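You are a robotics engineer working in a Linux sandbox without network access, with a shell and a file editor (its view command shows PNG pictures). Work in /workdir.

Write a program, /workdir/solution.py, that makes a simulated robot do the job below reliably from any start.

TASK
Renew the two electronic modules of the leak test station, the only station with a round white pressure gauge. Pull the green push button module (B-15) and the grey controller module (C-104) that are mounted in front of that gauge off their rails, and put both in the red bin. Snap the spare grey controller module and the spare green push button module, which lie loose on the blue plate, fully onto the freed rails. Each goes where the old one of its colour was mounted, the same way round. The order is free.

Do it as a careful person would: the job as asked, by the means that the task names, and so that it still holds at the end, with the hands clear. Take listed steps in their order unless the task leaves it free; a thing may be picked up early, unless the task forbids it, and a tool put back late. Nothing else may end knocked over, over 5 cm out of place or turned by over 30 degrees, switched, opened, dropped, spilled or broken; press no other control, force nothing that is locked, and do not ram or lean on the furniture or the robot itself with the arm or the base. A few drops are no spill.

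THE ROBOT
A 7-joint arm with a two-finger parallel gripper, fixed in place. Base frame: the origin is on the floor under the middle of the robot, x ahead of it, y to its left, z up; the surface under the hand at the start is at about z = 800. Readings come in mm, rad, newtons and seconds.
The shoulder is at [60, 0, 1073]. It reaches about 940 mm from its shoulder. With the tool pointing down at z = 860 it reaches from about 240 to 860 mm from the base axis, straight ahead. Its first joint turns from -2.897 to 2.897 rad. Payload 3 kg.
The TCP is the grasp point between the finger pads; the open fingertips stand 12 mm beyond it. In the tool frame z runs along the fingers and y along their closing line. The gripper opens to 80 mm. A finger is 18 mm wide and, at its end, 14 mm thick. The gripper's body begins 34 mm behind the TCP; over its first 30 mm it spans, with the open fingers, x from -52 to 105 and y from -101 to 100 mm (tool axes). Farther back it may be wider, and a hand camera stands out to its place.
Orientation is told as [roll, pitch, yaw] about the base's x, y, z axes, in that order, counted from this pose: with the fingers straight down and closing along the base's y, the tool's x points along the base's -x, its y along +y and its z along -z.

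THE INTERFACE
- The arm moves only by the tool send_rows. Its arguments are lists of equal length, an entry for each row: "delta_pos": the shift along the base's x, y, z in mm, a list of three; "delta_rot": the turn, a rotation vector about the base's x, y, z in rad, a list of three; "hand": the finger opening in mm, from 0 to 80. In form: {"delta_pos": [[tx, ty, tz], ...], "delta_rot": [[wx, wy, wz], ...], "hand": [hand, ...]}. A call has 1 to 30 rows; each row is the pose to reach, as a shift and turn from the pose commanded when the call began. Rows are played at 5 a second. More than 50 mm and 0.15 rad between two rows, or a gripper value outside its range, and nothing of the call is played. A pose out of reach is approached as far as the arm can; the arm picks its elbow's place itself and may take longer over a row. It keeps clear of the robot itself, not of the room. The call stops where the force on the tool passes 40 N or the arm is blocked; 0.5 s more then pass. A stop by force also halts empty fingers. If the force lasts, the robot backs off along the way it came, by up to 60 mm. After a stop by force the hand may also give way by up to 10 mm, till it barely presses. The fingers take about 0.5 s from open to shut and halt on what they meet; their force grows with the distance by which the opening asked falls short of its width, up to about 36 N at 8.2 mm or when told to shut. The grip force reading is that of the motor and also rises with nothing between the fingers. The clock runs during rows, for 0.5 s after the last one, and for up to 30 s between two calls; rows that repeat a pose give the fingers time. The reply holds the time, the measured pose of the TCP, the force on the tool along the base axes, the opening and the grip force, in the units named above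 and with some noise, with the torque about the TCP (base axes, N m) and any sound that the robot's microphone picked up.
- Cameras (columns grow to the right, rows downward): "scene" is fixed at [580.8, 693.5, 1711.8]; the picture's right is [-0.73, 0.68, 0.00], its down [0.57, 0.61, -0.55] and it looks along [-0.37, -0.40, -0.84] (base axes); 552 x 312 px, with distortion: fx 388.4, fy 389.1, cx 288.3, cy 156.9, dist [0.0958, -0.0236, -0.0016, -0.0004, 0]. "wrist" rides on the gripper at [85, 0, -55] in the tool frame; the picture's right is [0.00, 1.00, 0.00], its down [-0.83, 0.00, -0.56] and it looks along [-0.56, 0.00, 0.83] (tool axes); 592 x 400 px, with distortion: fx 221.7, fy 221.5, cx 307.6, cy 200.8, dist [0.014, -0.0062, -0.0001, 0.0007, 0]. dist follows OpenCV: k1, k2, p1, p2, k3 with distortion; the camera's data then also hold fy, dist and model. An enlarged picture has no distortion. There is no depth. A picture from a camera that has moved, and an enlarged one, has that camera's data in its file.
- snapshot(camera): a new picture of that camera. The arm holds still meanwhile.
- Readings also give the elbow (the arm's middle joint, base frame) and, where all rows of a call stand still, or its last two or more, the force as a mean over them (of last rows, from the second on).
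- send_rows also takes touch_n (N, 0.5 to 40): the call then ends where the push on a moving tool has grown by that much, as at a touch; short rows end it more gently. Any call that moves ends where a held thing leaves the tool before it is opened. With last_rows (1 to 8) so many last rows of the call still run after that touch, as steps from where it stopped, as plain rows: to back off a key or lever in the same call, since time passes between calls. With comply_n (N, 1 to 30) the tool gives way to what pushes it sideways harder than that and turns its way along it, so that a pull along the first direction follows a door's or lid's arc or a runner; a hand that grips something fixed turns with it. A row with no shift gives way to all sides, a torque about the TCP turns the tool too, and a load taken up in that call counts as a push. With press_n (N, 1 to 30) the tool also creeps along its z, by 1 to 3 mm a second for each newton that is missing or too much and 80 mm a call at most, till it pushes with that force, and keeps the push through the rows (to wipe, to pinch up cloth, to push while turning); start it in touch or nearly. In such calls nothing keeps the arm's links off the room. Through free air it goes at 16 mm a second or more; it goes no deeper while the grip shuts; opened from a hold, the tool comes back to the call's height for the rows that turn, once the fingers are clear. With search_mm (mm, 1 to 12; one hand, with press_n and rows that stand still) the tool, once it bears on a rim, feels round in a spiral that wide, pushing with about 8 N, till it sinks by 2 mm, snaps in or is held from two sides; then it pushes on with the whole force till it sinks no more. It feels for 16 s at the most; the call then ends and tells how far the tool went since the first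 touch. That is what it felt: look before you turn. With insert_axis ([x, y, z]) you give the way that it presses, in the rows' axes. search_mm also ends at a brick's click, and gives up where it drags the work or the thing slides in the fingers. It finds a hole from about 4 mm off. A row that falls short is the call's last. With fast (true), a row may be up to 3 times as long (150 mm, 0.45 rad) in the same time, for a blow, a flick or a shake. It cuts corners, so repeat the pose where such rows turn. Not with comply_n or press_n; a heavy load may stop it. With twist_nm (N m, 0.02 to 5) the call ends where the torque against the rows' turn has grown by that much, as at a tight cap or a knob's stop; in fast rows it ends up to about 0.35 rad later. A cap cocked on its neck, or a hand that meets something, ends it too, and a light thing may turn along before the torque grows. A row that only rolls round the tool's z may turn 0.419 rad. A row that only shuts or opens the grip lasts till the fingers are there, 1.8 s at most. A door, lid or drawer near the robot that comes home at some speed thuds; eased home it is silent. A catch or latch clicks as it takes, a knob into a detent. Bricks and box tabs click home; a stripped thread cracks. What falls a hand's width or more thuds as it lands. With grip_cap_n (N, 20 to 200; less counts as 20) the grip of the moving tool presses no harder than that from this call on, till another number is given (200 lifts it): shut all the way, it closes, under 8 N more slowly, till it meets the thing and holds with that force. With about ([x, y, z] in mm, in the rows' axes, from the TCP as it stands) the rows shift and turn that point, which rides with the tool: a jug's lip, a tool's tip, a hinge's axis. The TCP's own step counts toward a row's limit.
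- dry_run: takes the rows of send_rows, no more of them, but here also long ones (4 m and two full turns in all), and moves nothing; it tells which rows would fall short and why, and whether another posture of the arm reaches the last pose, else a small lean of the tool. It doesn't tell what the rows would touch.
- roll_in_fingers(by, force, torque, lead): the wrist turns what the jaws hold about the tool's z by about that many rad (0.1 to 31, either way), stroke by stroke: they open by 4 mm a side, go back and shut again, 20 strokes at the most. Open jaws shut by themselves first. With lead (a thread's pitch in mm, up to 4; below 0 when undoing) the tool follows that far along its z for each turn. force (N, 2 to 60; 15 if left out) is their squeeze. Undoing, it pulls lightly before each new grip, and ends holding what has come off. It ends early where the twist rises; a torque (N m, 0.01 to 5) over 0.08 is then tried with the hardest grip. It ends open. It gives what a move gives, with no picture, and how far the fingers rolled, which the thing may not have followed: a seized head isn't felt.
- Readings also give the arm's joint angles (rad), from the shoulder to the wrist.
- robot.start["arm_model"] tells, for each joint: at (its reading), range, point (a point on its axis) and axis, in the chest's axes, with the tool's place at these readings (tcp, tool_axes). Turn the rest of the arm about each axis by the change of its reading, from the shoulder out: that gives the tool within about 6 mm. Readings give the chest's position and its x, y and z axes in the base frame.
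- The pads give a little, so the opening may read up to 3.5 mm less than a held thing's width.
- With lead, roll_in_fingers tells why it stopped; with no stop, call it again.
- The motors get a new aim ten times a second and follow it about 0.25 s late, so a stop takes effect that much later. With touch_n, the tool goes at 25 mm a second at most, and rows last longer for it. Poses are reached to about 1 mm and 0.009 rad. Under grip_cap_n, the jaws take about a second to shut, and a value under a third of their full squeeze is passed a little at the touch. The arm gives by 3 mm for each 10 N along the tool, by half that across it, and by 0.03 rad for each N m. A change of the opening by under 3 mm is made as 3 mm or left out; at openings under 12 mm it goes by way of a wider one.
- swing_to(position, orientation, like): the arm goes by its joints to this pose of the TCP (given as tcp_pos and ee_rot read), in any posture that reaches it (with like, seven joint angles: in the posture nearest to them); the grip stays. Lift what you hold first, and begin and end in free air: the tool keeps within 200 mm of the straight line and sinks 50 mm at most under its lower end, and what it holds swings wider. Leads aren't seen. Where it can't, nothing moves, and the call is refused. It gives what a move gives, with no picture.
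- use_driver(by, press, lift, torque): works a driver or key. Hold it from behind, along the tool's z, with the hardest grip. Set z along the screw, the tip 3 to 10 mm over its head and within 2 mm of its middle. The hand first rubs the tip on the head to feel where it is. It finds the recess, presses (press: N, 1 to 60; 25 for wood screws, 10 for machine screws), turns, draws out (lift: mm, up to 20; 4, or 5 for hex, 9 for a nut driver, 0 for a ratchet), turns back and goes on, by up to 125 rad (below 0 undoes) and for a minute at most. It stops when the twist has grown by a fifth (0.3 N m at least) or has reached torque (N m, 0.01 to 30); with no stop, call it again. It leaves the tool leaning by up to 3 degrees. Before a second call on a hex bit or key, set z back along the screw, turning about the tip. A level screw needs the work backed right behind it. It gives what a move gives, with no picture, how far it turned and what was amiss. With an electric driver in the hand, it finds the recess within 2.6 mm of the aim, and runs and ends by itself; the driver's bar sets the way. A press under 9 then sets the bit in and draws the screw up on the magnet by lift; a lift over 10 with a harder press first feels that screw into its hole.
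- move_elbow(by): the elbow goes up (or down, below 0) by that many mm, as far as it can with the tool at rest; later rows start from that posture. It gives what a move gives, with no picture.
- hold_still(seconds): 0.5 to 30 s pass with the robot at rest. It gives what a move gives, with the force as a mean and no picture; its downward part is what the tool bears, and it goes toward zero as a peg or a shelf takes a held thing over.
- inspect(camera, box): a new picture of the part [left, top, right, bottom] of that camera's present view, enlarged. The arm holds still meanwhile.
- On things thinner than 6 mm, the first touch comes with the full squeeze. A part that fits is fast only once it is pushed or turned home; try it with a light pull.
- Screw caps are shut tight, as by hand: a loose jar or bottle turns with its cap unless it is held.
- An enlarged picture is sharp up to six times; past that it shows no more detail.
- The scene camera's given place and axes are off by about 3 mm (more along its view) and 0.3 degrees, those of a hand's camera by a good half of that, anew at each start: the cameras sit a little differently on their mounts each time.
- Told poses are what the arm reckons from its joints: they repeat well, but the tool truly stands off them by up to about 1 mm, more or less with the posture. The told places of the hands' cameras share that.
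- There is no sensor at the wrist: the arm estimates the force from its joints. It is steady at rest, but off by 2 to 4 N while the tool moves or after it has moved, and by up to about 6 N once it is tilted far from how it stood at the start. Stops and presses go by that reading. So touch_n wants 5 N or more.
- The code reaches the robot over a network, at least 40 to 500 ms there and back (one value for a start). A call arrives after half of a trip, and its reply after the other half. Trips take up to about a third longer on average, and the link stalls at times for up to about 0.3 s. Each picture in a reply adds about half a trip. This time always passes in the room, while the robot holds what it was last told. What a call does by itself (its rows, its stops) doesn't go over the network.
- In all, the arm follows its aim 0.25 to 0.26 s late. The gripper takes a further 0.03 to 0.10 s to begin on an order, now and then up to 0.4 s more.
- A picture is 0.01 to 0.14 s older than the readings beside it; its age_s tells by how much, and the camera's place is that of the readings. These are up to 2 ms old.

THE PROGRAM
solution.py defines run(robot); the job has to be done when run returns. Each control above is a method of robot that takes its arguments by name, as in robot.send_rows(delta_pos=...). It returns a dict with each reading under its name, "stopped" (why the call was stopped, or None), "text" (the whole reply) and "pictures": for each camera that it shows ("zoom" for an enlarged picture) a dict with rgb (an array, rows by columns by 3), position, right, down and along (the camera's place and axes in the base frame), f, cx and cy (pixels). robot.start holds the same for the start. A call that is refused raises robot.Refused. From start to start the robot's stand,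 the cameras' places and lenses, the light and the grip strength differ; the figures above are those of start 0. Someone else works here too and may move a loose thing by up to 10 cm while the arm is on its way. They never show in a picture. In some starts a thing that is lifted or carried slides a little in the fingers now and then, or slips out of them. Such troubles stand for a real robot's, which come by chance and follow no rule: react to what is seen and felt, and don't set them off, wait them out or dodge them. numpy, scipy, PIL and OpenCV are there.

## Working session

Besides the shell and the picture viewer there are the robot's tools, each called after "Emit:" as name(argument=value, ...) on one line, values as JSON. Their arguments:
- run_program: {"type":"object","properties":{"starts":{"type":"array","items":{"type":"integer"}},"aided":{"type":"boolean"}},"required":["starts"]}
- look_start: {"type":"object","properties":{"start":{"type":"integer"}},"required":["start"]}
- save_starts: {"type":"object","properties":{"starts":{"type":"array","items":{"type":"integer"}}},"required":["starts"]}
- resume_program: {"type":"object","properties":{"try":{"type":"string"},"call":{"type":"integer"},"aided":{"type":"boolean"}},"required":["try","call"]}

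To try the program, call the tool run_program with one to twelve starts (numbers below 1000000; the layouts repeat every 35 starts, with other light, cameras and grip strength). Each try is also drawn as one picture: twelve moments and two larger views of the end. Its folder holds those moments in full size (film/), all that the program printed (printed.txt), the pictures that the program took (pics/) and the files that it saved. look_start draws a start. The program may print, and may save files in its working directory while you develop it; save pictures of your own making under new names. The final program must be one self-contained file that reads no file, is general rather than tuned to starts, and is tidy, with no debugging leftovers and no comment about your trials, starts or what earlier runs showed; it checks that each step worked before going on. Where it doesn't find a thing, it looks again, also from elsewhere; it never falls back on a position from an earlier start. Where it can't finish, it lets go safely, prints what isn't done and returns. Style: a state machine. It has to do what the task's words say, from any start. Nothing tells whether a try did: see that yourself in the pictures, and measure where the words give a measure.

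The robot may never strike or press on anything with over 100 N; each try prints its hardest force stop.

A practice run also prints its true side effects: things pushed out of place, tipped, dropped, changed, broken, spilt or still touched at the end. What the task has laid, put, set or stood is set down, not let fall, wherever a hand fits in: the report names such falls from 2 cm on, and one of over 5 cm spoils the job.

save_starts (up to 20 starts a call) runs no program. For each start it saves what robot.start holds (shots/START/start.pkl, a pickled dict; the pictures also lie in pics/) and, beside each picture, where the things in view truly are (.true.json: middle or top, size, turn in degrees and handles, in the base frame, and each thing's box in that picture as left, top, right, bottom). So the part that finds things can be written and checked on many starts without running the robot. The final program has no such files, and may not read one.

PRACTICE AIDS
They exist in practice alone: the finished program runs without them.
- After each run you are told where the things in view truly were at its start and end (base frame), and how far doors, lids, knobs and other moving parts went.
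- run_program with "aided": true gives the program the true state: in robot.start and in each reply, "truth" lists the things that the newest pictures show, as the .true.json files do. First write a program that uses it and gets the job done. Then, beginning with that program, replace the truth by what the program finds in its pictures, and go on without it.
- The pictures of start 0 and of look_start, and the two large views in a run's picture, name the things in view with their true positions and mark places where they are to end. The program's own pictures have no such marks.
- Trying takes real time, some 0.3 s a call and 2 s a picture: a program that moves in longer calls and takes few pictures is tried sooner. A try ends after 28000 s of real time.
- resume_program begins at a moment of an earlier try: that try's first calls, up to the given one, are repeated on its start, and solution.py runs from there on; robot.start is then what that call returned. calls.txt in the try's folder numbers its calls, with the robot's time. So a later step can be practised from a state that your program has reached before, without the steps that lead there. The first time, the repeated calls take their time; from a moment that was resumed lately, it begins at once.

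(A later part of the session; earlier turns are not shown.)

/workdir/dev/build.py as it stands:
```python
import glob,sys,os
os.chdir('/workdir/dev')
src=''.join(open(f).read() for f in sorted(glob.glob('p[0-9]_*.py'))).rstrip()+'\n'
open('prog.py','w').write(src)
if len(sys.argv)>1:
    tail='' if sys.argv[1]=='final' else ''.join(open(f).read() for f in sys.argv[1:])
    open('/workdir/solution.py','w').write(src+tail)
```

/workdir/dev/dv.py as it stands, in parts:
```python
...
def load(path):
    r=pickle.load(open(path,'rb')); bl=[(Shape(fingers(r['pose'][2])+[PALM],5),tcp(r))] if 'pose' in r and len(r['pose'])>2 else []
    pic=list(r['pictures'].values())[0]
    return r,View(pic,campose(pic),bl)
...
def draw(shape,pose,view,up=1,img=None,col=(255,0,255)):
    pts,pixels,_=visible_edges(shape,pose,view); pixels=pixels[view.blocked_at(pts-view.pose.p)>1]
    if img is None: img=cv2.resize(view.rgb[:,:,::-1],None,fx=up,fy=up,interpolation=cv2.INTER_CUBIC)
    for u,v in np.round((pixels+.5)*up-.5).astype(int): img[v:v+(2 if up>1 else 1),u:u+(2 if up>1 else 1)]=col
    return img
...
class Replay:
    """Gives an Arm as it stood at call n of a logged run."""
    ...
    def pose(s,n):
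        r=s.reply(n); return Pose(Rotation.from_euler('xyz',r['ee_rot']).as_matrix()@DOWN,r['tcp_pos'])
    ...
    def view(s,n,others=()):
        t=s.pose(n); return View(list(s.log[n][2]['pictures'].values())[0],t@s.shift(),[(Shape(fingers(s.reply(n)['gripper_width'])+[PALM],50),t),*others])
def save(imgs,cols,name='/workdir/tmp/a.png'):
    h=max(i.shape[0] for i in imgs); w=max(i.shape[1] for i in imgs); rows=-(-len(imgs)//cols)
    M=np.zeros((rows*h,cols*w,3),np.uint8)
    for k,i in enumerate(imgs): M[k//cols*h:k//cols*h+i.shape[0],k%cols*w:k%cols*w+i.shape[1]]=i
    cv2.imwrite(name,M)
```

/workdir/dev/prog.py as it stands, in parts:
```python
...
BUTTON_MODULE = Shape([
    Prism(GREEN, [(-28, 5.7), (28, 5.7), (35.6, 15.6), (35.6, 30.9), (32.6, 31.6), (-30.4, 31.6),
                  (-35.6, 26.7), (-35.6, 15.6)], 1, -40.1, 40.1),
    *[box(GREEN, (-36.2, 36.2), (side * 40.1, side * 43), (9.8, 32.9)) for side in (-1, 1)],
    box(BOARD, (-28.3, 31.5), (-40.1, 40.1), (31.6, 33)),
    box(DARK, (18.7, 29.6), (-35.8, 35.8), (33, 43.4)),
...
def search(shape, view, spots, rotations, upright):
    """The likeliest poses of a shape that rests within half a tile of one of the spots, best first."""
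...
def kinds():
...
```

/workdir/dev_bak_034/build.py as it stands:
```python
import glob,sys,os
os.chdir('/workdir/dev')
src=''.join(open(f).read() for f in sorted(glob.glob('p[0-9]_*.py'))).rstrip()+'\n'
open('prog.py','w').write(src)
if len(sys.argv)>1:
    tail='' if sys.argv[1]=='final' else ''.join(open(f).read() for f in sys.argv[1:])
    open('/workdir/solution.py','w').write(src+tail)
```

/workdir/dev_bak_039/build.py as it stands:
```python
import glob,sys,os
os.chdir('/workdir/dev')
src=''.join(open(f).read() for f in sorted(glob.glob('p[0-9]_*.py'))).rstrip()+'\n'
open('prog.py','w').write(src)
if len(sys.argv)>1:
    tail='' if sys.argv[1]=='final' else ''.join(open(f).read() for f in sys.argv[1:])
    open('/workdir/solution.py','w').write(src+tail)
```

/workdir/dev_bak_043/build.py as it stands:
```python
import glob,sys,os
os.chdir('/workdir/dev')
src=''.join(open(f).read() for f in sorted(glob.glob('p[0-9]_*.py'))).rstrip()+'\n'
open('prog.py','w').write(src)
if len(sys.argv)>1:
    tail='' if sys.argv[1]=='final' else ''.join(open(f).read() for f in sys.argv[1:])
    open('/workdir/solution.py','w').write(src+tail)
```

Emit:
run_program(starts=[174,170,157,145], aided=true)

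```text
start 174: the program ran to its end; ended at 413 s after 173 calls; force stops 0; side effects: none; picture: runs/049_start174/film.png
truly, at the start (base frame, mm): push button module middle [377.0, 601.0, 901.0], turned -45.0 degrees; reject bin middle [392.0, 209.0, 862.0], turned -135.0 degrees; controller module middle [294.0, 649.0, 917.0], turned -45.0 degrees; spare run switch middle [163.0, 467.0, 887.0], turned to 0.0 degrees (shut 0.0, open 70.0); controller module middle [153.0, 479.0, 841.0], turned -45.0 degrees; leak test data plug middle [233.0, 655.0, 917.0], turned -45.0 degrees; leak test run switch middle [304.0, 638.0, 963.0], turned to 70.0 degrees (shut 0.0, open 70.0); leak test data cable middle [215.0, 617.0, 847.0]
truly, at the end (base frame, mm): push button module middle [346.0, 235.0, 829.0], turned -133.0 degrees; reject bin middle [392.0, 209.0, 862.0], turned -135.0 degrees; leak test controller rail middle [298.0, 653.0, 878.0], turned -45.0 degrees; controller module middle [431.0, 165.0, 845.0], turned -134.0 degrees; spare run switch middle [304.0, 639.0, 963.0], turned to 0.0 degrees (shut 0.0, open 70.0); leak test stop button middle [339.0, 241.0, 848.0], slid to -0.0 (shut 0.0, open 3.0); leak test start button middle [355.0, 257.0, 848.0], slid to -0.0 (shut 0.0, open 3.0); spare stop button middle [371.0, 595.0, 919.0], slid to -0.0 (shut 0.0, open 3.0); gauging data plug middle [478.0, 467.0, 917.0], turned -45.0 degrees; spare start button middle [355.0, 611.0, 919.0], slid to -0.0 (shut 0.0, open 3.0); leak test data plug middle [233.0, 655.0, 917.0], turned -45.0 degrees; gauging data cable middle [418.0, 425.0, 855.0]
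truly, parts that move: spare run switch turns from 0 (shut) to 70 (open) degrees: 0 at the start, 0 to 0 on the way, 0 at the end; leak test run switch turns from 0 (shut) to 70 (open) degrees: 70 at the start, 70 to 70 on the way, 70 at the end; leak test start button slides from 0 (shut) to 3 (open) mm: -0 at the start, -0 to -0 on the way, -0 at the end; leak test stop button slides from 0 (shut) to 3 (open) mm: -0 at the start, -0 to -0 on the way, -0 at the end; pressure knob turns from 0 (shut) to 270 (open) degrees: 225 at the start, 225 to 225 on the way, 225 at the end; gauging run switch turns from 0 (shut) to 70 (open) degrees: 70 at the start, 70 to 70 on the way, 70 at the end; test ram slides from 0 (shut) to 36 (open) mm: -0 at the start, -0 to -0 on the way, -0 at the end; spare start button slides from 0 (shut) to 3 (open) mm: -0 at the start, -0 to -0 on the way, -0 at the end
The spare push button module slipped out of the fingers.
Both modules are renewed.

start 170: the program ran to its end; ended at 349 s after 150 calls; force stops 0; side effects: none; picture: runs/049_start170/film.png
truly, at the start (base frame, mm): leak test button rail middle [380.0, 603.0, 878.0], turned -45.0 degrees; push button module middle [377.0, 601.0, 901.0], turned -45.0 degrees; reject bin middle [392.0, 209.0, 862.0], turned -135.0 degrees; leak test controller rail middle [299.0, 653.0, 878.0], turned -45.0 degrees; controller module middle [295.0, 649.0, 917.0], turned -45.0 degrees; gauging run switch middle [549.0, 449.0, 963.0], turned to 70.0 degrees (shut 0.0, open 70.0); gauging start button middle [585.0, 414.0, 920.0], slid to -0.0 (shut 0.0, open 3.0); gauging stop button middle [601.0, 397.0, 920.0], slid to -0.0 (shut 0.0, open 3.0); gauging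 data plug middle [478.0, 467.0, 917.0], turned -45.0 degrees; controller module middle [539.0, 461.0, 917.0], turned -45.0 degrees; light sensor stand middle [700.0, 349.0, 1021.0], turned -45.0 degrees; push button module middle [607.0, 403.0, 901.0], turned -45.0 degrees; gauging data cable middle [418.0, 425.0, 855.0]
truly, at the end (base frame, mm): push button module middle [347.0, 235.0, 829.0], turned -134.0 degrees; reject bin middle [392.0, 209.0, 862.0], turned -135.0 degrees; leak test controller rail middle [299.0, 653.0, 878.0], turned -45.0 degrees; controller module middle [430.0, 170.0, 845.0], turned -134.0 degrees; spare run switch middle [305.0, 638.0, 963.0], turned to 0.0 degrees (shut 0.0, open 70.0); leak test stop button middle [341.0, 241.0, 848.0], slid to -0.0 (shut 0.0, open 3.0); leak test start button middle [357.0, 257.0, 848.0], slid to -0.0 (shut 0.0, open 3.0); spare stop button middle [371.0, 595.0, 919.0], slid to -0.0 (shut 0.0, open 3.0); gauging data plug middle [478.0, 467.0, 917.0], turned -45.0 degrees; spare start button middle [354.0, 611.0, 919.0], slid to -0.0 (shut 0.0, open 3.0); leak test data plug middle [233.0, 655.0, 917.0], turned -45.0 degrees; gauging data cable middle [418.0, 425.0, 855.0]
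truly, parts that move: gauging run switch turns from 0 (shut) to 70 (open) degrees: 70 at the start, 70 to 70 on the way, 70 at the end; gauging start button slides from 0 (shut) to 3 (open) mm: -0 at the start, -0 to -0 on the way, -0 at the end; gauging stop button slides from 0 (shut) to 3 (open) mm: -0 at the start, -0 to -0 on the way, -0 at the end; leak test run switch turns from 0 (shut) to 70 (open) degrees: 70 at the start, 70 to 70 on the way, 70 at the end; leak test start button slides from 0 (shut) to 3 (open) mm: -0 at the start, -0 to -0 on the way, -0 at the end; leak test stop button slides from 0 (shut) to 3 (open) mm: -0 at the start, -0 to -0 on the way, -0 at the end; pressure knob turns from 0 (shut) to 270 (open) degrees: 225 at the start, 225 to 225 on the way, 225 at the end; spare run switch turns from 0 (shut) to 70 (open) degrees: 0 at the start, 0 to 0 on the way, 0 at the end
Both modules are renewed.

start 157: the program ran to its end; ended at 345 s after 142 calls; force stops 0; side effects: none; picture: runs/049_start157/film.png
truly, at the start (base frame, mm): leak test button rail middle [344.0, 639.0, 878.0], turned -45.0 degrees; push button module middle [342.0, 636.0, 901.0], turned -45.0 degrees; reject bin middle [357.0, 244.0, 862.0], turned -135.0 degrees; controller module middle [259.0, 684.0, 917.0], turned -45.0 degrees; spare run switch middle [128.0, 503.0, 887.0], turned to 0.0 degrees (shut 0.0, open 70.0); controller module middle [118.0, 514.0, 841.0], turned -45.0 degrees; spare start button middle [197.0, 427.0, 843.0], slid to -0.0 (shut 0.0, open 3.0); spare stop button middle [213.0, 411.0, 843.0], slid to -0.0 (shut 0.0, open 3.0); push button module middle [219.0, 417.0, 825.0], turned -45.0 degrees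; leak test run switch middle [269.0, 673.0, 963.0], turned to 70.0 degrees (shut 0.0, open 70.0); leak test data plug middle [198.0, 690.0, 917.0], turned -45.0 degrees; leak test data cable middle [180.0, 653.0, 847.0]; leak test start button middle [320.0, 646.0, 920.0], slid to -0.0 (shut 0.0, open 3.0); leak test stop button middle [336.0, 630.0, 920.0], slid to -0.0 (shut 0.0, open 3.0)
truly, at the end (base frame, mm): push button module middle [312.0, 270.0, 829.0], turned -133.0 degrees; reject bin middle [357.0, 244.0, 862.0], turned -135.0 degrees; leak test controller rail middle [263.0, 688.0, 878.0], turned -45.0 degrees; controller module middle [398.0, 200.0, 845.0], turned -135.0 degrees; spare run switch middle [268.0, 674.0, 963.0], turned to 0.0 degrees (shut 0.0, open 70.0); leak test stop button middle [305.0, 276.0, 848.0], slid to -0.0 (shut 0.0, open 3.0); leak test start button middle [321.0, 293.0, 848.0], slid to -0.0 (shut 0.0, open 3.0); spare stop button middle [336.0, 630.0, 919.0], slid to -0.0 (shut 0.0, open 3.0); gauging data plug middle [443.0, 502.0, 917.0], turned -45.0 degrees; spare start button middle [320.0, 646.0, 919.0], slid to -0.0 (shut 0.0, open 3.0); leak test data plug middle [198.0, 690.0, 917.0], turned -45.0 degrees; gauging data cable middle [383.0, 460.0, 855.0]
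truly, parts that move: spare run switch turns from 0 (shut) to 70 (open) degrees: 0 at the start, 0 to 0 on the way, 0 at the end; spare start button slides from 0 (shut) to 3 (open) mm: -0 at the start, -0 to -0 on the way, -0 at the end; spare stop button slides from 0 (shut) to 3 (open) mm: -0 at the start, -0 to -0 on the way, -0 at the end; leak test run switch turns from 0 (shut) to 70 (open) degrees: 70 at the start, 70 to 70 on the way, 70 at the end; leak test start button slides from 0 (shut) to 3 (open) mm: -0 at the start, -0 to -0 on the way, -0 at the end; leak test stop button slides from 0 (shut) to 3 (open) mm: -0 at the start, -0 to -0 on the way, -0 at the end; pressure knob turns from 0 (shut) to 270 (open) degrees: 225 at the start, 225 to 225 on the way, 225 at the end; gauging run switch turns from 0 (shut) to 70 (open) degrees: 70 at the start, 70 to 70 on the way, 70 at the end
Both modules are renewed.

start 145: the program ran to its end; ended at 309 s after 147 calls; force stops 0; side effects: none; picture: runs/049_start145/film.png
truly, at the start (base frame, mm): push button module middle [342.0, 636.0, 901.0], turned -45.0 degrees; reject bin middle [357.0, 244.0, 862.0], turned -135.0 degrees; leak test controller rail middle [263.0, 688.0, 878.0], turned -45.0 degrees; controller module middle [259.0, 684.0, 917.0], turned -45.0 degrees; gauging run switch middle [514.0, 485.0, 963.0], turned to 70.0 degrees (shut 0.0, open 70.0); gauging data plug middle [443.0, 502.0, 917.0], turned -45.0 degrees; spare stop button middle [213.0, 411.0, 843.0], slid to -0.0 (shut 0.0, open 3.0); gauging data cable middle [383.0, 460.0, 855.0]; spare start button middle [196.0, 427.0, 843.0], slid to -0.0 (shut 0.0, open 3.0); spare run switch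 middle [128.0, 503.0, 887.0], turned to 0.0 degrees (shut 0.0, open 70.0); controller module middle [504.0, 496.0, 917.0], turned -45.0 degrees; push button module middle [219.0, 417.0, 825.0], turned -45.0 degrees; leak test stop button middle [336.0, 630.0, 920.0], slid to -0.0 (shut 0.0, open 3.0); gauging start button middle [549.0, 449.0, 920.0], slid to -0.0 (shut 0.0, open 3.0); leak test run switch middle [269.0, 673.0, 963.0], turned to 70.0 degrees (shut 0.0, open 70.0); gauging stop button middle [566.0, 433.0, 920.0], slid to -0.0 (shut 0.0, open 3.0)
truly, at the end (base frame, mm): push button module middle [314.0, 258.0, 829.0], turned -135.0 degrees; reject bin middle [357.0, 244.0, 862.0], turned -135.0 degrees; leak test controller rail middle [263.0, 688.0, 878.0], turned -45.0 degrees; controller module middle [397.0, 200.0, 845.0], turned -135.0 degrees; spare run switch middle [268.0, 673.0, 963.0], turned to 0.0 degrees (shut 0.0, open 70.0); leak test stop button middle [308.0, 264.0, 848.0], slid to -0.0 (shut 0.0, open 3.0); leak test start button middle [324.0, 280.0, 848.0], slid to -0.0 (shut 0.0, open 3.0); spare stop button middle [335.0, 631.0, 919.0], slid to -0.0 (shut 0.0, open 3.0); gauging data plug middle [443.0, 502.0, 917.0], turned -45.0 degrees; spare start button middle [319.0, 647.0, 919.0], slid to -0.0 (shut 0.0, open 3.0); gauging data cable middle [383.0, 460.0, 855.0]; leak test data plug middle [198.0, 690.0, 917.0], turned -45.0 degrees
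truly, parts that move: gauging run switch turns from 0 (shut) to 70 (open) degrees: 70 at the start, 70 to 70 on the way, 70 at the end; spare stop button slides from 0 (shut) to 3 (open) mm: -0 at the start, -0 to -0 on the way, -0 at the end; spare start button slides from 0 (shut) to 3 (open) mm: -0 at the start, -0 to -0 on the way, -0 at the end; spare run switch turns from 0 (shut) to 70 (open) degrees: 0 at the start, 0 to 0 on the way, 0 at the end; leak test stop button slides from 0 (shut) to 3 (open) mm: -0 at the start, -0 to -0 on the way, -0 at the end; gauging start button slides from 0 (shut) to 3 (open) mm: -0 at the start, -0 to -0 on the way, -0 at the end; leak test run switch turns from 0 (shut) to 70 (open) degrees: 70 at the start, 70 to 70 on the way, 70 at the end; gauging stop button slides from 0 (shut) to 3 (open) mm: -0 at the start, -0 to -0 on the way, -0 at the end
Both modules are renewed.
```

```bash
cd /workdir/runs; head -8 049_start174/trace.txt | cut -c1-220; for r in 049_start145 049_start170; do echo == $r; awk '/bin_old/{f=1} /choose_task/{f=0} f' $r/trace.txt | cut -c1-200; done; grep -h "seat \[" 049*/trace.txt | sed 's/.* q/q/' | tr '\n' ';'
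```

```text
#0 0 find_station None
    #2 swing [1.52, -0.07, 0.251, 1.759, 0.017, 1.447, 1.768] 4.3 None
  #6 find_gauge [ 428.2  787.5 1031.2] cam [ 84.9  -0.2 -55.5] 3s
  #9 confirm [376.2 600.7 877.1][ 0.   0.  44.9] q0.74 0s
  #11 confirm [295.8 651.2 876.2][ 0.  0. 45.] q0.78 0s
#11 14.3 find_loose_things None
  #15 confirm [ 425.8 -179.6  863.3] up[ 0  0 10] x[10  0  0] q0.61 0s
  #16 confirm [ 424.5 -179.3  861.9] up[ 0  0 10] x[-10   0   0] q0.42 0s
== 049_start145
#31 92.1 bin_old po
  #33 choose_release [-17.7  47.4  50.3][ 6.3 18.9 -0. ] 5s
  #35 see_load True [  0.1 -11.3  29.8][ 4.3  0.4 -0.1] 8s
  #36 confirm [ 424.  -178.9  864.8] up[ 0  0 10] x[10  0  0] q0.73 0s
  #37 choose_release [-27.3  39.9  47.6][ 0.  12.6  0. ] 5s
  #39 see_load True [  0.  -11.4  30. ][ 4.8  0.4 -0.1] 8s
  #40 confirm [ 424.1 -178.9  864.3] up[ 0  0 10] x[10  0  0] q0.69 0s
    #45 139.2 [308.8 253.  847.6] F [-0.1  0.5  0.9] w 70.6 {'touch_n': 7} stopped in row 7: touch by [] 
#47 143.4 check_bin po
  #50 confirm [ 403.6 -139.5  829.1] up[ 0  0 10] x[  0 -10   0] q0.68 0s
#93 214.8 bin_old co
  #95 choose_release [  2.2 -43.7  78.1][-18.9   6.3  -0. ] 4s
  #97 see_load True [ 0.2 -0.1 65.4][-0.1  0.2 -0.4] 0s
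  #98 confirm [ 424.6 -179.3  864.8] up[ 0  0 10] x[10  0  0] q0.63 0s
    #103 237.7 [389.2 214.5 875.7] F [ 1.  -1.  -0.4] w 64.1 {'touch_n': 7} stopped in row 9: touch by [] 
#105 242.1 check_bin co
    #107 elbow -0.543 -0.148
  #109 confirm [ 420.9 -239.1  846.4] up[ 0  0 10] x[  0 -10   0] q0.89 0s
== 049_start170
#29 100.0 bin_old po
  #31 choose_release [-17.   47.5  50.3][ 6.3 18.9  0. ] 5s
  #34 see_load True [ -0.  -11.   30.6][6.7 0.3 0.4] 8s
  #35 confirm [ 424.4 -179.6  862.9] up[ 0  0 10] x[10  0  0] q0.75 0s
  #36 choose_release [-17.4  47.2  54. ][ 6.3 12.6 -0. ] 4s
  #38 see_load True [  0.  -10.8  30.9][6.9 0.3 0.4] 8s
  #39 confirm [ 423.2 -179.4  863.8] up[ 0  0 10] x[10  0  0] q0.70 0s
    #44 150.6 [345.5 229.8 852. ] F [0.4 0.7 0.4] w 70.6 {'touch_n': 7} stopped in row 9: touch by [] 
#46 155.4 check_bin po
  #49 confirm [ 411.8 -129.8  828.4] up[ 0  0 10] x[  0 -10   0] q0.65 0s
#92 237.9 bin_old co
  #94 choose_release [  2.2 -43.6  77.1][-18.9   6.3  -0. ] 3s
  #96 see_load True [ 0.1 -0.1 65.8][-0.   0.  -0.1] 0s
  #97 confirm [ 424.6 -180.2  864.3] up[ 0  0 10] x[10  0  0] q0.61 0s
    #102 261.8 [424.7 180.2 876.9] F [-0.1 -0.6 -0.9] w 63.9 {'touch_n': 7} stopped in row 9: touch by [] 
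#104 266.7 check_bin co
  #107 confirm [ 424.  -233.9  845.6] up[ 0  0 10] x[  0 -10   0] q0.91 0s
q0.88 seat [ 0.4  0.5 -0.6] 0s;q0.88 seat [ 0.3  0.4 -0.7] 0s;q0.83 seat [ 0.7  0.2 -0.9] 0s;q0.89 seat [-0.1 -0.1  0.3] 0s;q0.89 seat [-0.1  0.  -0.3] 0s;q0.84 seat [ 0.7  0.7 -1. ] 0s;q0.84 seat [-0.4  0.9 -0.3] 0s;q0.83 seat [-0.   0.6 -1.2] 0s;q0.83 seat [-0.9 -0.5 -0.6] 0s;q0.84 seat [-0.3 -0.  -0.7] 0s;q0.84 seat [-0.1  0.3 -0.9] 0s;q0.79 seat [-0.7  1.  -0.4] 0s;
```

```bash
cd /workdir/runs; for r in 049_start170 049_start145 049_start157 049_start174; do echo == $r; grep -E "see_load| lift | bin_old | seat_spare |park|!!" $r/trace.txt | cut -c1-90 | sed 's/see_load True//' | tr '\n' ';' | tr -s ' '; echo; python3 - <<E
import pickle
L=pickle.load(open('$r/log.pkl','rb'))
print('grip force',max(r.get('gripper_force',0) for _,_,r in L if isinstance(r,dict)))
E
done
```

```text
== 049_start170
#27 96.8 lift po; #28 [ 0. -9.7 27.9][0.4 0.2 0.4] 0s;#29 100.0 bin_old po; #34 [ -0. -11. 30.6][6.7 0.3 0.4] 8s; #38 [ 0. -10.8 30.9][6.9 0.3 0.4] 8s;#60 180.6 lift ps; #61 [ 0. -9.5 27.4][-0.1 0.1 -0.1] 0s;#62 183.8 seat_spare ps; #64 [ 0. -9.4 27.3][-0.1 0.1 -0.1] 0s; #69 [ 0. -9.4 27.4][-0.1 0.1 -0.1] 0s; #75 [ 0. -9.3 27.3][-0.1 0.1 -0.1] 0s;#90 234.8 lift co; #91 [ 0.2 -0.4 65.7][ 0.2 0. -0.1] 0s;#92 237.9 bin_old co; #96 [ 0.1 -0.1 65.8][-0. 0. -0.1] 0s;#118 289.8 lift cs; #119 [ 0.1 -0.1 64.9][-0.2 -0.1 -0. ] 0s;#120 292.9 seat_spare cs; #122 [ 0.1 -0.1 65. ][-0.2 -0.1 -0. ] 0s; #127 [ 0.1 -0.1 65. ][-0.2 -0.1 -0. ] 0s; #133 [ 0.1 -0.3 65.5][ 0. -0.1 -0. ] 0s; #139 [ 0.1 -0.2 65.5][-0. -0.1 -0. ] 0s;
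grip force 34.9
== 049_start145
#29 89.5 lift po; #30 [ 0.1 -10.4 27.9][ 0.2 0.4 -0.1] 0s;#31 92.1 bin_old po; #35 [ 0.1 -11.3 29.8][ 4.3 0.4 -0.1] 8s; #39 [ 0. -11.4 30. ][ 4.8 0.4 -0.1] 8s;#61 165.5 lift ps; #62 [ 0.1 -9.9 28.2][-0.2 0. -0.1] 0s;#63 168.1 seat_spare ps; #65 [ 0.1 -9.9 28.2][-0.2 0. -0.1] 0s; #70 [ 0.1 -10. 28.2][-0.2 0. -0.1] 0s; #76 [ 0.1 -10. 28.2][-0.2 0. -0.1] 0s;#91 212.2 lift co; #92 [ 0.2 -0.3 65.3][ 0. 0.2 -0.4] 0s;#93 214.8 bin_old co; #97 [ 0.2 -0.1 65.4][-0.1 0.2 -0.4] 0s;#120 263.7 lift cs; #121 [ 0.2 -0.2 65.3][ 0.1 -0.1 -0. ] 0s;#122 266.3 seat_spare cs; #124 [ 0.2 -0.3 65.5][ 0.1 -0.1 -0. ] 0s; #129 [ 0.2 -0.4 65.5][ 0.1 -0.1 -0. ] 0s; #136 [ 0.2 -0.4 65.6][ 0.2 -0.1 -0. ] 0s;
grip force 37.8
== 049_start157
#27 103.2 lift po; #28 [ 0.1 -10.1 28. ][0.1 0.4 0.2] 0s;#29 106.7 bin_old po; #33 [ 0. -10.1 27.8][-0.5 0.4 0.2] 0s;#55 165.2 lift ps; #56 [ 0.1 -9.9 27.7][ 0.1 -0. 0.3] 0s;#57 168.7 seat_spare ps; #59 [ 0.1 -9.8 27.7][ 0.1 -0. 0.3] 0s; #64 [ 0.1 -9.9 27.7][ 0.1 -0. 0.3] 0s; #72 [ 0.1 -9.9 27.7][ 0.1 -0. 0.3] 0s;#87 227.7 lift co; #88 [ 0.2 -0.7 65.5][ 0. 0.1 -0.3] 0s;#89 232.0 bin_old co; #94 [ 0.2 -0.5 65.6][ 0.1 0.1 -0.3] 0s;#116 291.0 lift cs; #117 [ 0.2 -0. 65.4][-0.4 -0.2 0.2] 0s;#118 294.5 seat_spare cs; #120 [ 0.2 -0.1 65.4][-0.4 -0.2 0.2] 0s; #125 [ 0.2 -0.1 65.4][-0.4 -0.2 0.2] 0s; #131 [ 0.2 0.1 66.1][-0.1 -0.2 0.2] 0s;
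grip force 22.6
== 049_start174
#32 99.0 lift po; #33 [-0. -9.7 27.8][-0.3 0.2 -0.1] 0s;#34 101.7 bin_old po; #39 [-0.1 -9.8 28.4][ 1.4 0.2 -0.1] 9s;#62 160.6 lift ps; #63 [ -0. -10.6 28.1][-0. 0. -0.1] 0s;#64 163.3 seat_spare ps; !! Dropped();#88 252.2 lift ps; #89 [ 0. -10. 27.2][0.1 0.3 0. ] 8s;#90 262.3 seat_spare ps; #92 [ -0. -10. 27.2][0.1 0.3 0. ] 9s; #97 [ -0. -10. 27.2][0.1 0.3 0. ] 0s; #103 [ 0. -10. 27.2][0.1 0.3 0. ] 0s;#118 317.7 lift co; #119 [ 0.1 -0.2 66.4][-0.3 -0.4 0. ] 0s;#120 320.3 bin_old co; #125 [ 0.1 0.1 66.8][-0. -0.4 0. ] 0s;#147 369.3 lift cs; #148 [ 0. -0.1 65.4][-0.1 -0.2 0.1] 0s;#149 372.0 seat_spare cs; #151 [ 0.1 -0.2 65.4][-0.2 -0.2 0.1] 0s; #156 [ 0.1 -0.3 65.4][-0.1 -0.2 0.1] 0s; #162 [ 0. -0.3 65.4][-0.1 -0.2 0.1] 0s;
grip force 36.6
```

```bash
cd /workdir/runs; python3 - <<'E'
import glob,re,collections
D=collections.defaultdict(list)
for f in sorted(glob.glob('0[2-4]*/trace.txt')):
    if f[:3] in ('042',): continue
    st=None; base=None; first=False
    for l in open(f):
        m=re.match(r'#\d+ [\d.]+ (\w+) (\w+)',l)
        if m:
            st,key=m.groups(); first=st in('bin_old','seat_spare'); continue
        m=re.search(r'see_load True \[(.*?)\]\[(.*?)\]',l)
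        if m:
            p=[float(x) for x in m[1].split()]; a=[float(x) for x in m[2].split()]
            if st=='lift': base=(p,a)
            elif first and base and abs(base[1][0])<2 and abs(base[1][1])<2 and abs(base[1][2])<3:
                D[key].append((f[:11],round(a[0]-base[1][0],1))); first=False; base=None
for k,v in D.items(): print(k,len(v),[x for x in v if abs(x[1])>1.5])
E
```

```text
ps 29 [('032_start19', 2.7)]
cs 30 []
po 19 [('034_start27', 6.0), ('035_start28', -14.2), ('049_start14', 4.1), ('049_start17', 6.3), ('049_start17', 1.7)]
co 21 []
```

```bash
cd /workdir/dev; cat > t49.py <<'E'
from dv import *
ims=[]
for run,ns in (('049_start170',(28,34,38)),('049_start145',(30,35,39)),('049_start157',(28,33,33))):
    r=Replay(run); hold=kinds()[0].hold.inv
    for n in ns:
        v=r.view(n); t=r.pose(n)
        ims.append(draw(BUTTON_MODULE,t@hold,v))
    for n in range(ns[0],ns[1]):
        nm,kw,rep=r.log[n]
        if nm=='send_rows': print(run,n,len(kw['delta_pos']),rep['tcp_pos'],rep['wrist_force'],rep['gripper_width'],rep['stopped'],[l for l in rep['text'].split('\n') if 'heard' in l])
save(ims,3)
E
python3 t49.py
```

```text
049_start170 29 9 [384.2, 594.0, 920.3] [0.7, -0.4, 0.7] 70.6 None ['heard: pop']
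049_start170 30 7 [342.1, 551.9, 982.5] [-0.7, -0.4, -0.9] 70.6 None []
049_start170 32 18 [345.8, 230.2, 1000.1] [0.2, -0.5, 0.2] 70.6 None []
049_start170 33 1 [345.6, 231.2, 999.4] [-0.4, -1.1, -0.3] 70.6 None []
049_start145 31 9 [349.5, 629.2, 920.1] [-1.9, -0.1, -0.5] 70.6 None ['heard: pop']
049_start145 32 7 [307.0, 586.9, 981.5] [0.9, 1.0, -1.6] 70.6 None []
049_start145 34 18 [309.2, 263.8, 998.8] [-0.1, 1.1, -1.1] 70.6 None []
049_start157 29 9 [349.0, 629.3, 920.9] [1.3, 1.0, -2.2] 70.7 None ['heard: pop']
049_start157 30 7 [306.1, 586.7, 982.3] [0.2, 1.4, -2.4] 70.7 None []
049_start157 32 17 [310.2, 265.5, 998.1] [0.5, 4.7, -3.2] 70.7 None []
```

View /workdir/tmp/a.png

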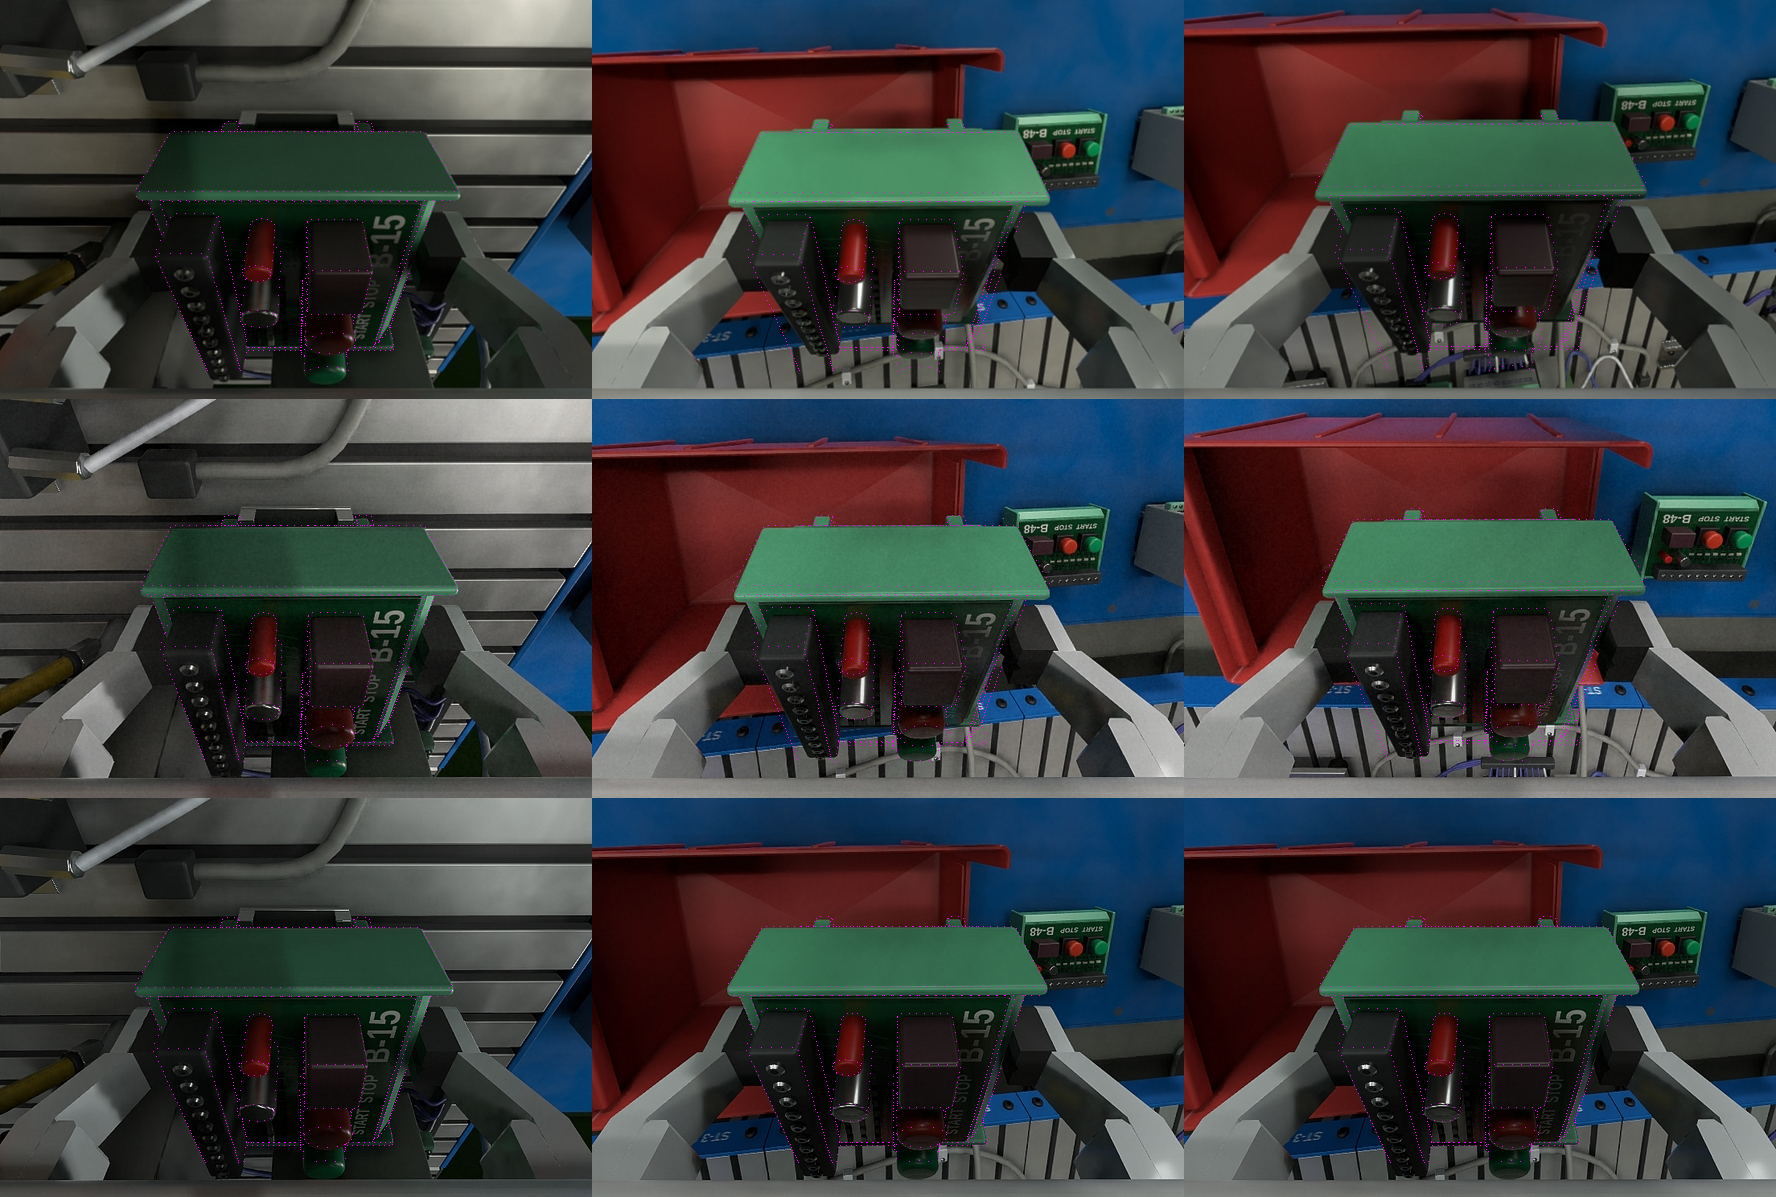

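```bash
cd /workdir/dev; python3 build.py final; cp ../solution.py ../final_050.py; md5sum ../solution.py; python3 -m pyflakes ../solution.py 2>&1 | head
```

```text
2e58908fc8444266ef8ec7463c225052  ../solution.py
python3.13: No module named pyflakes
```

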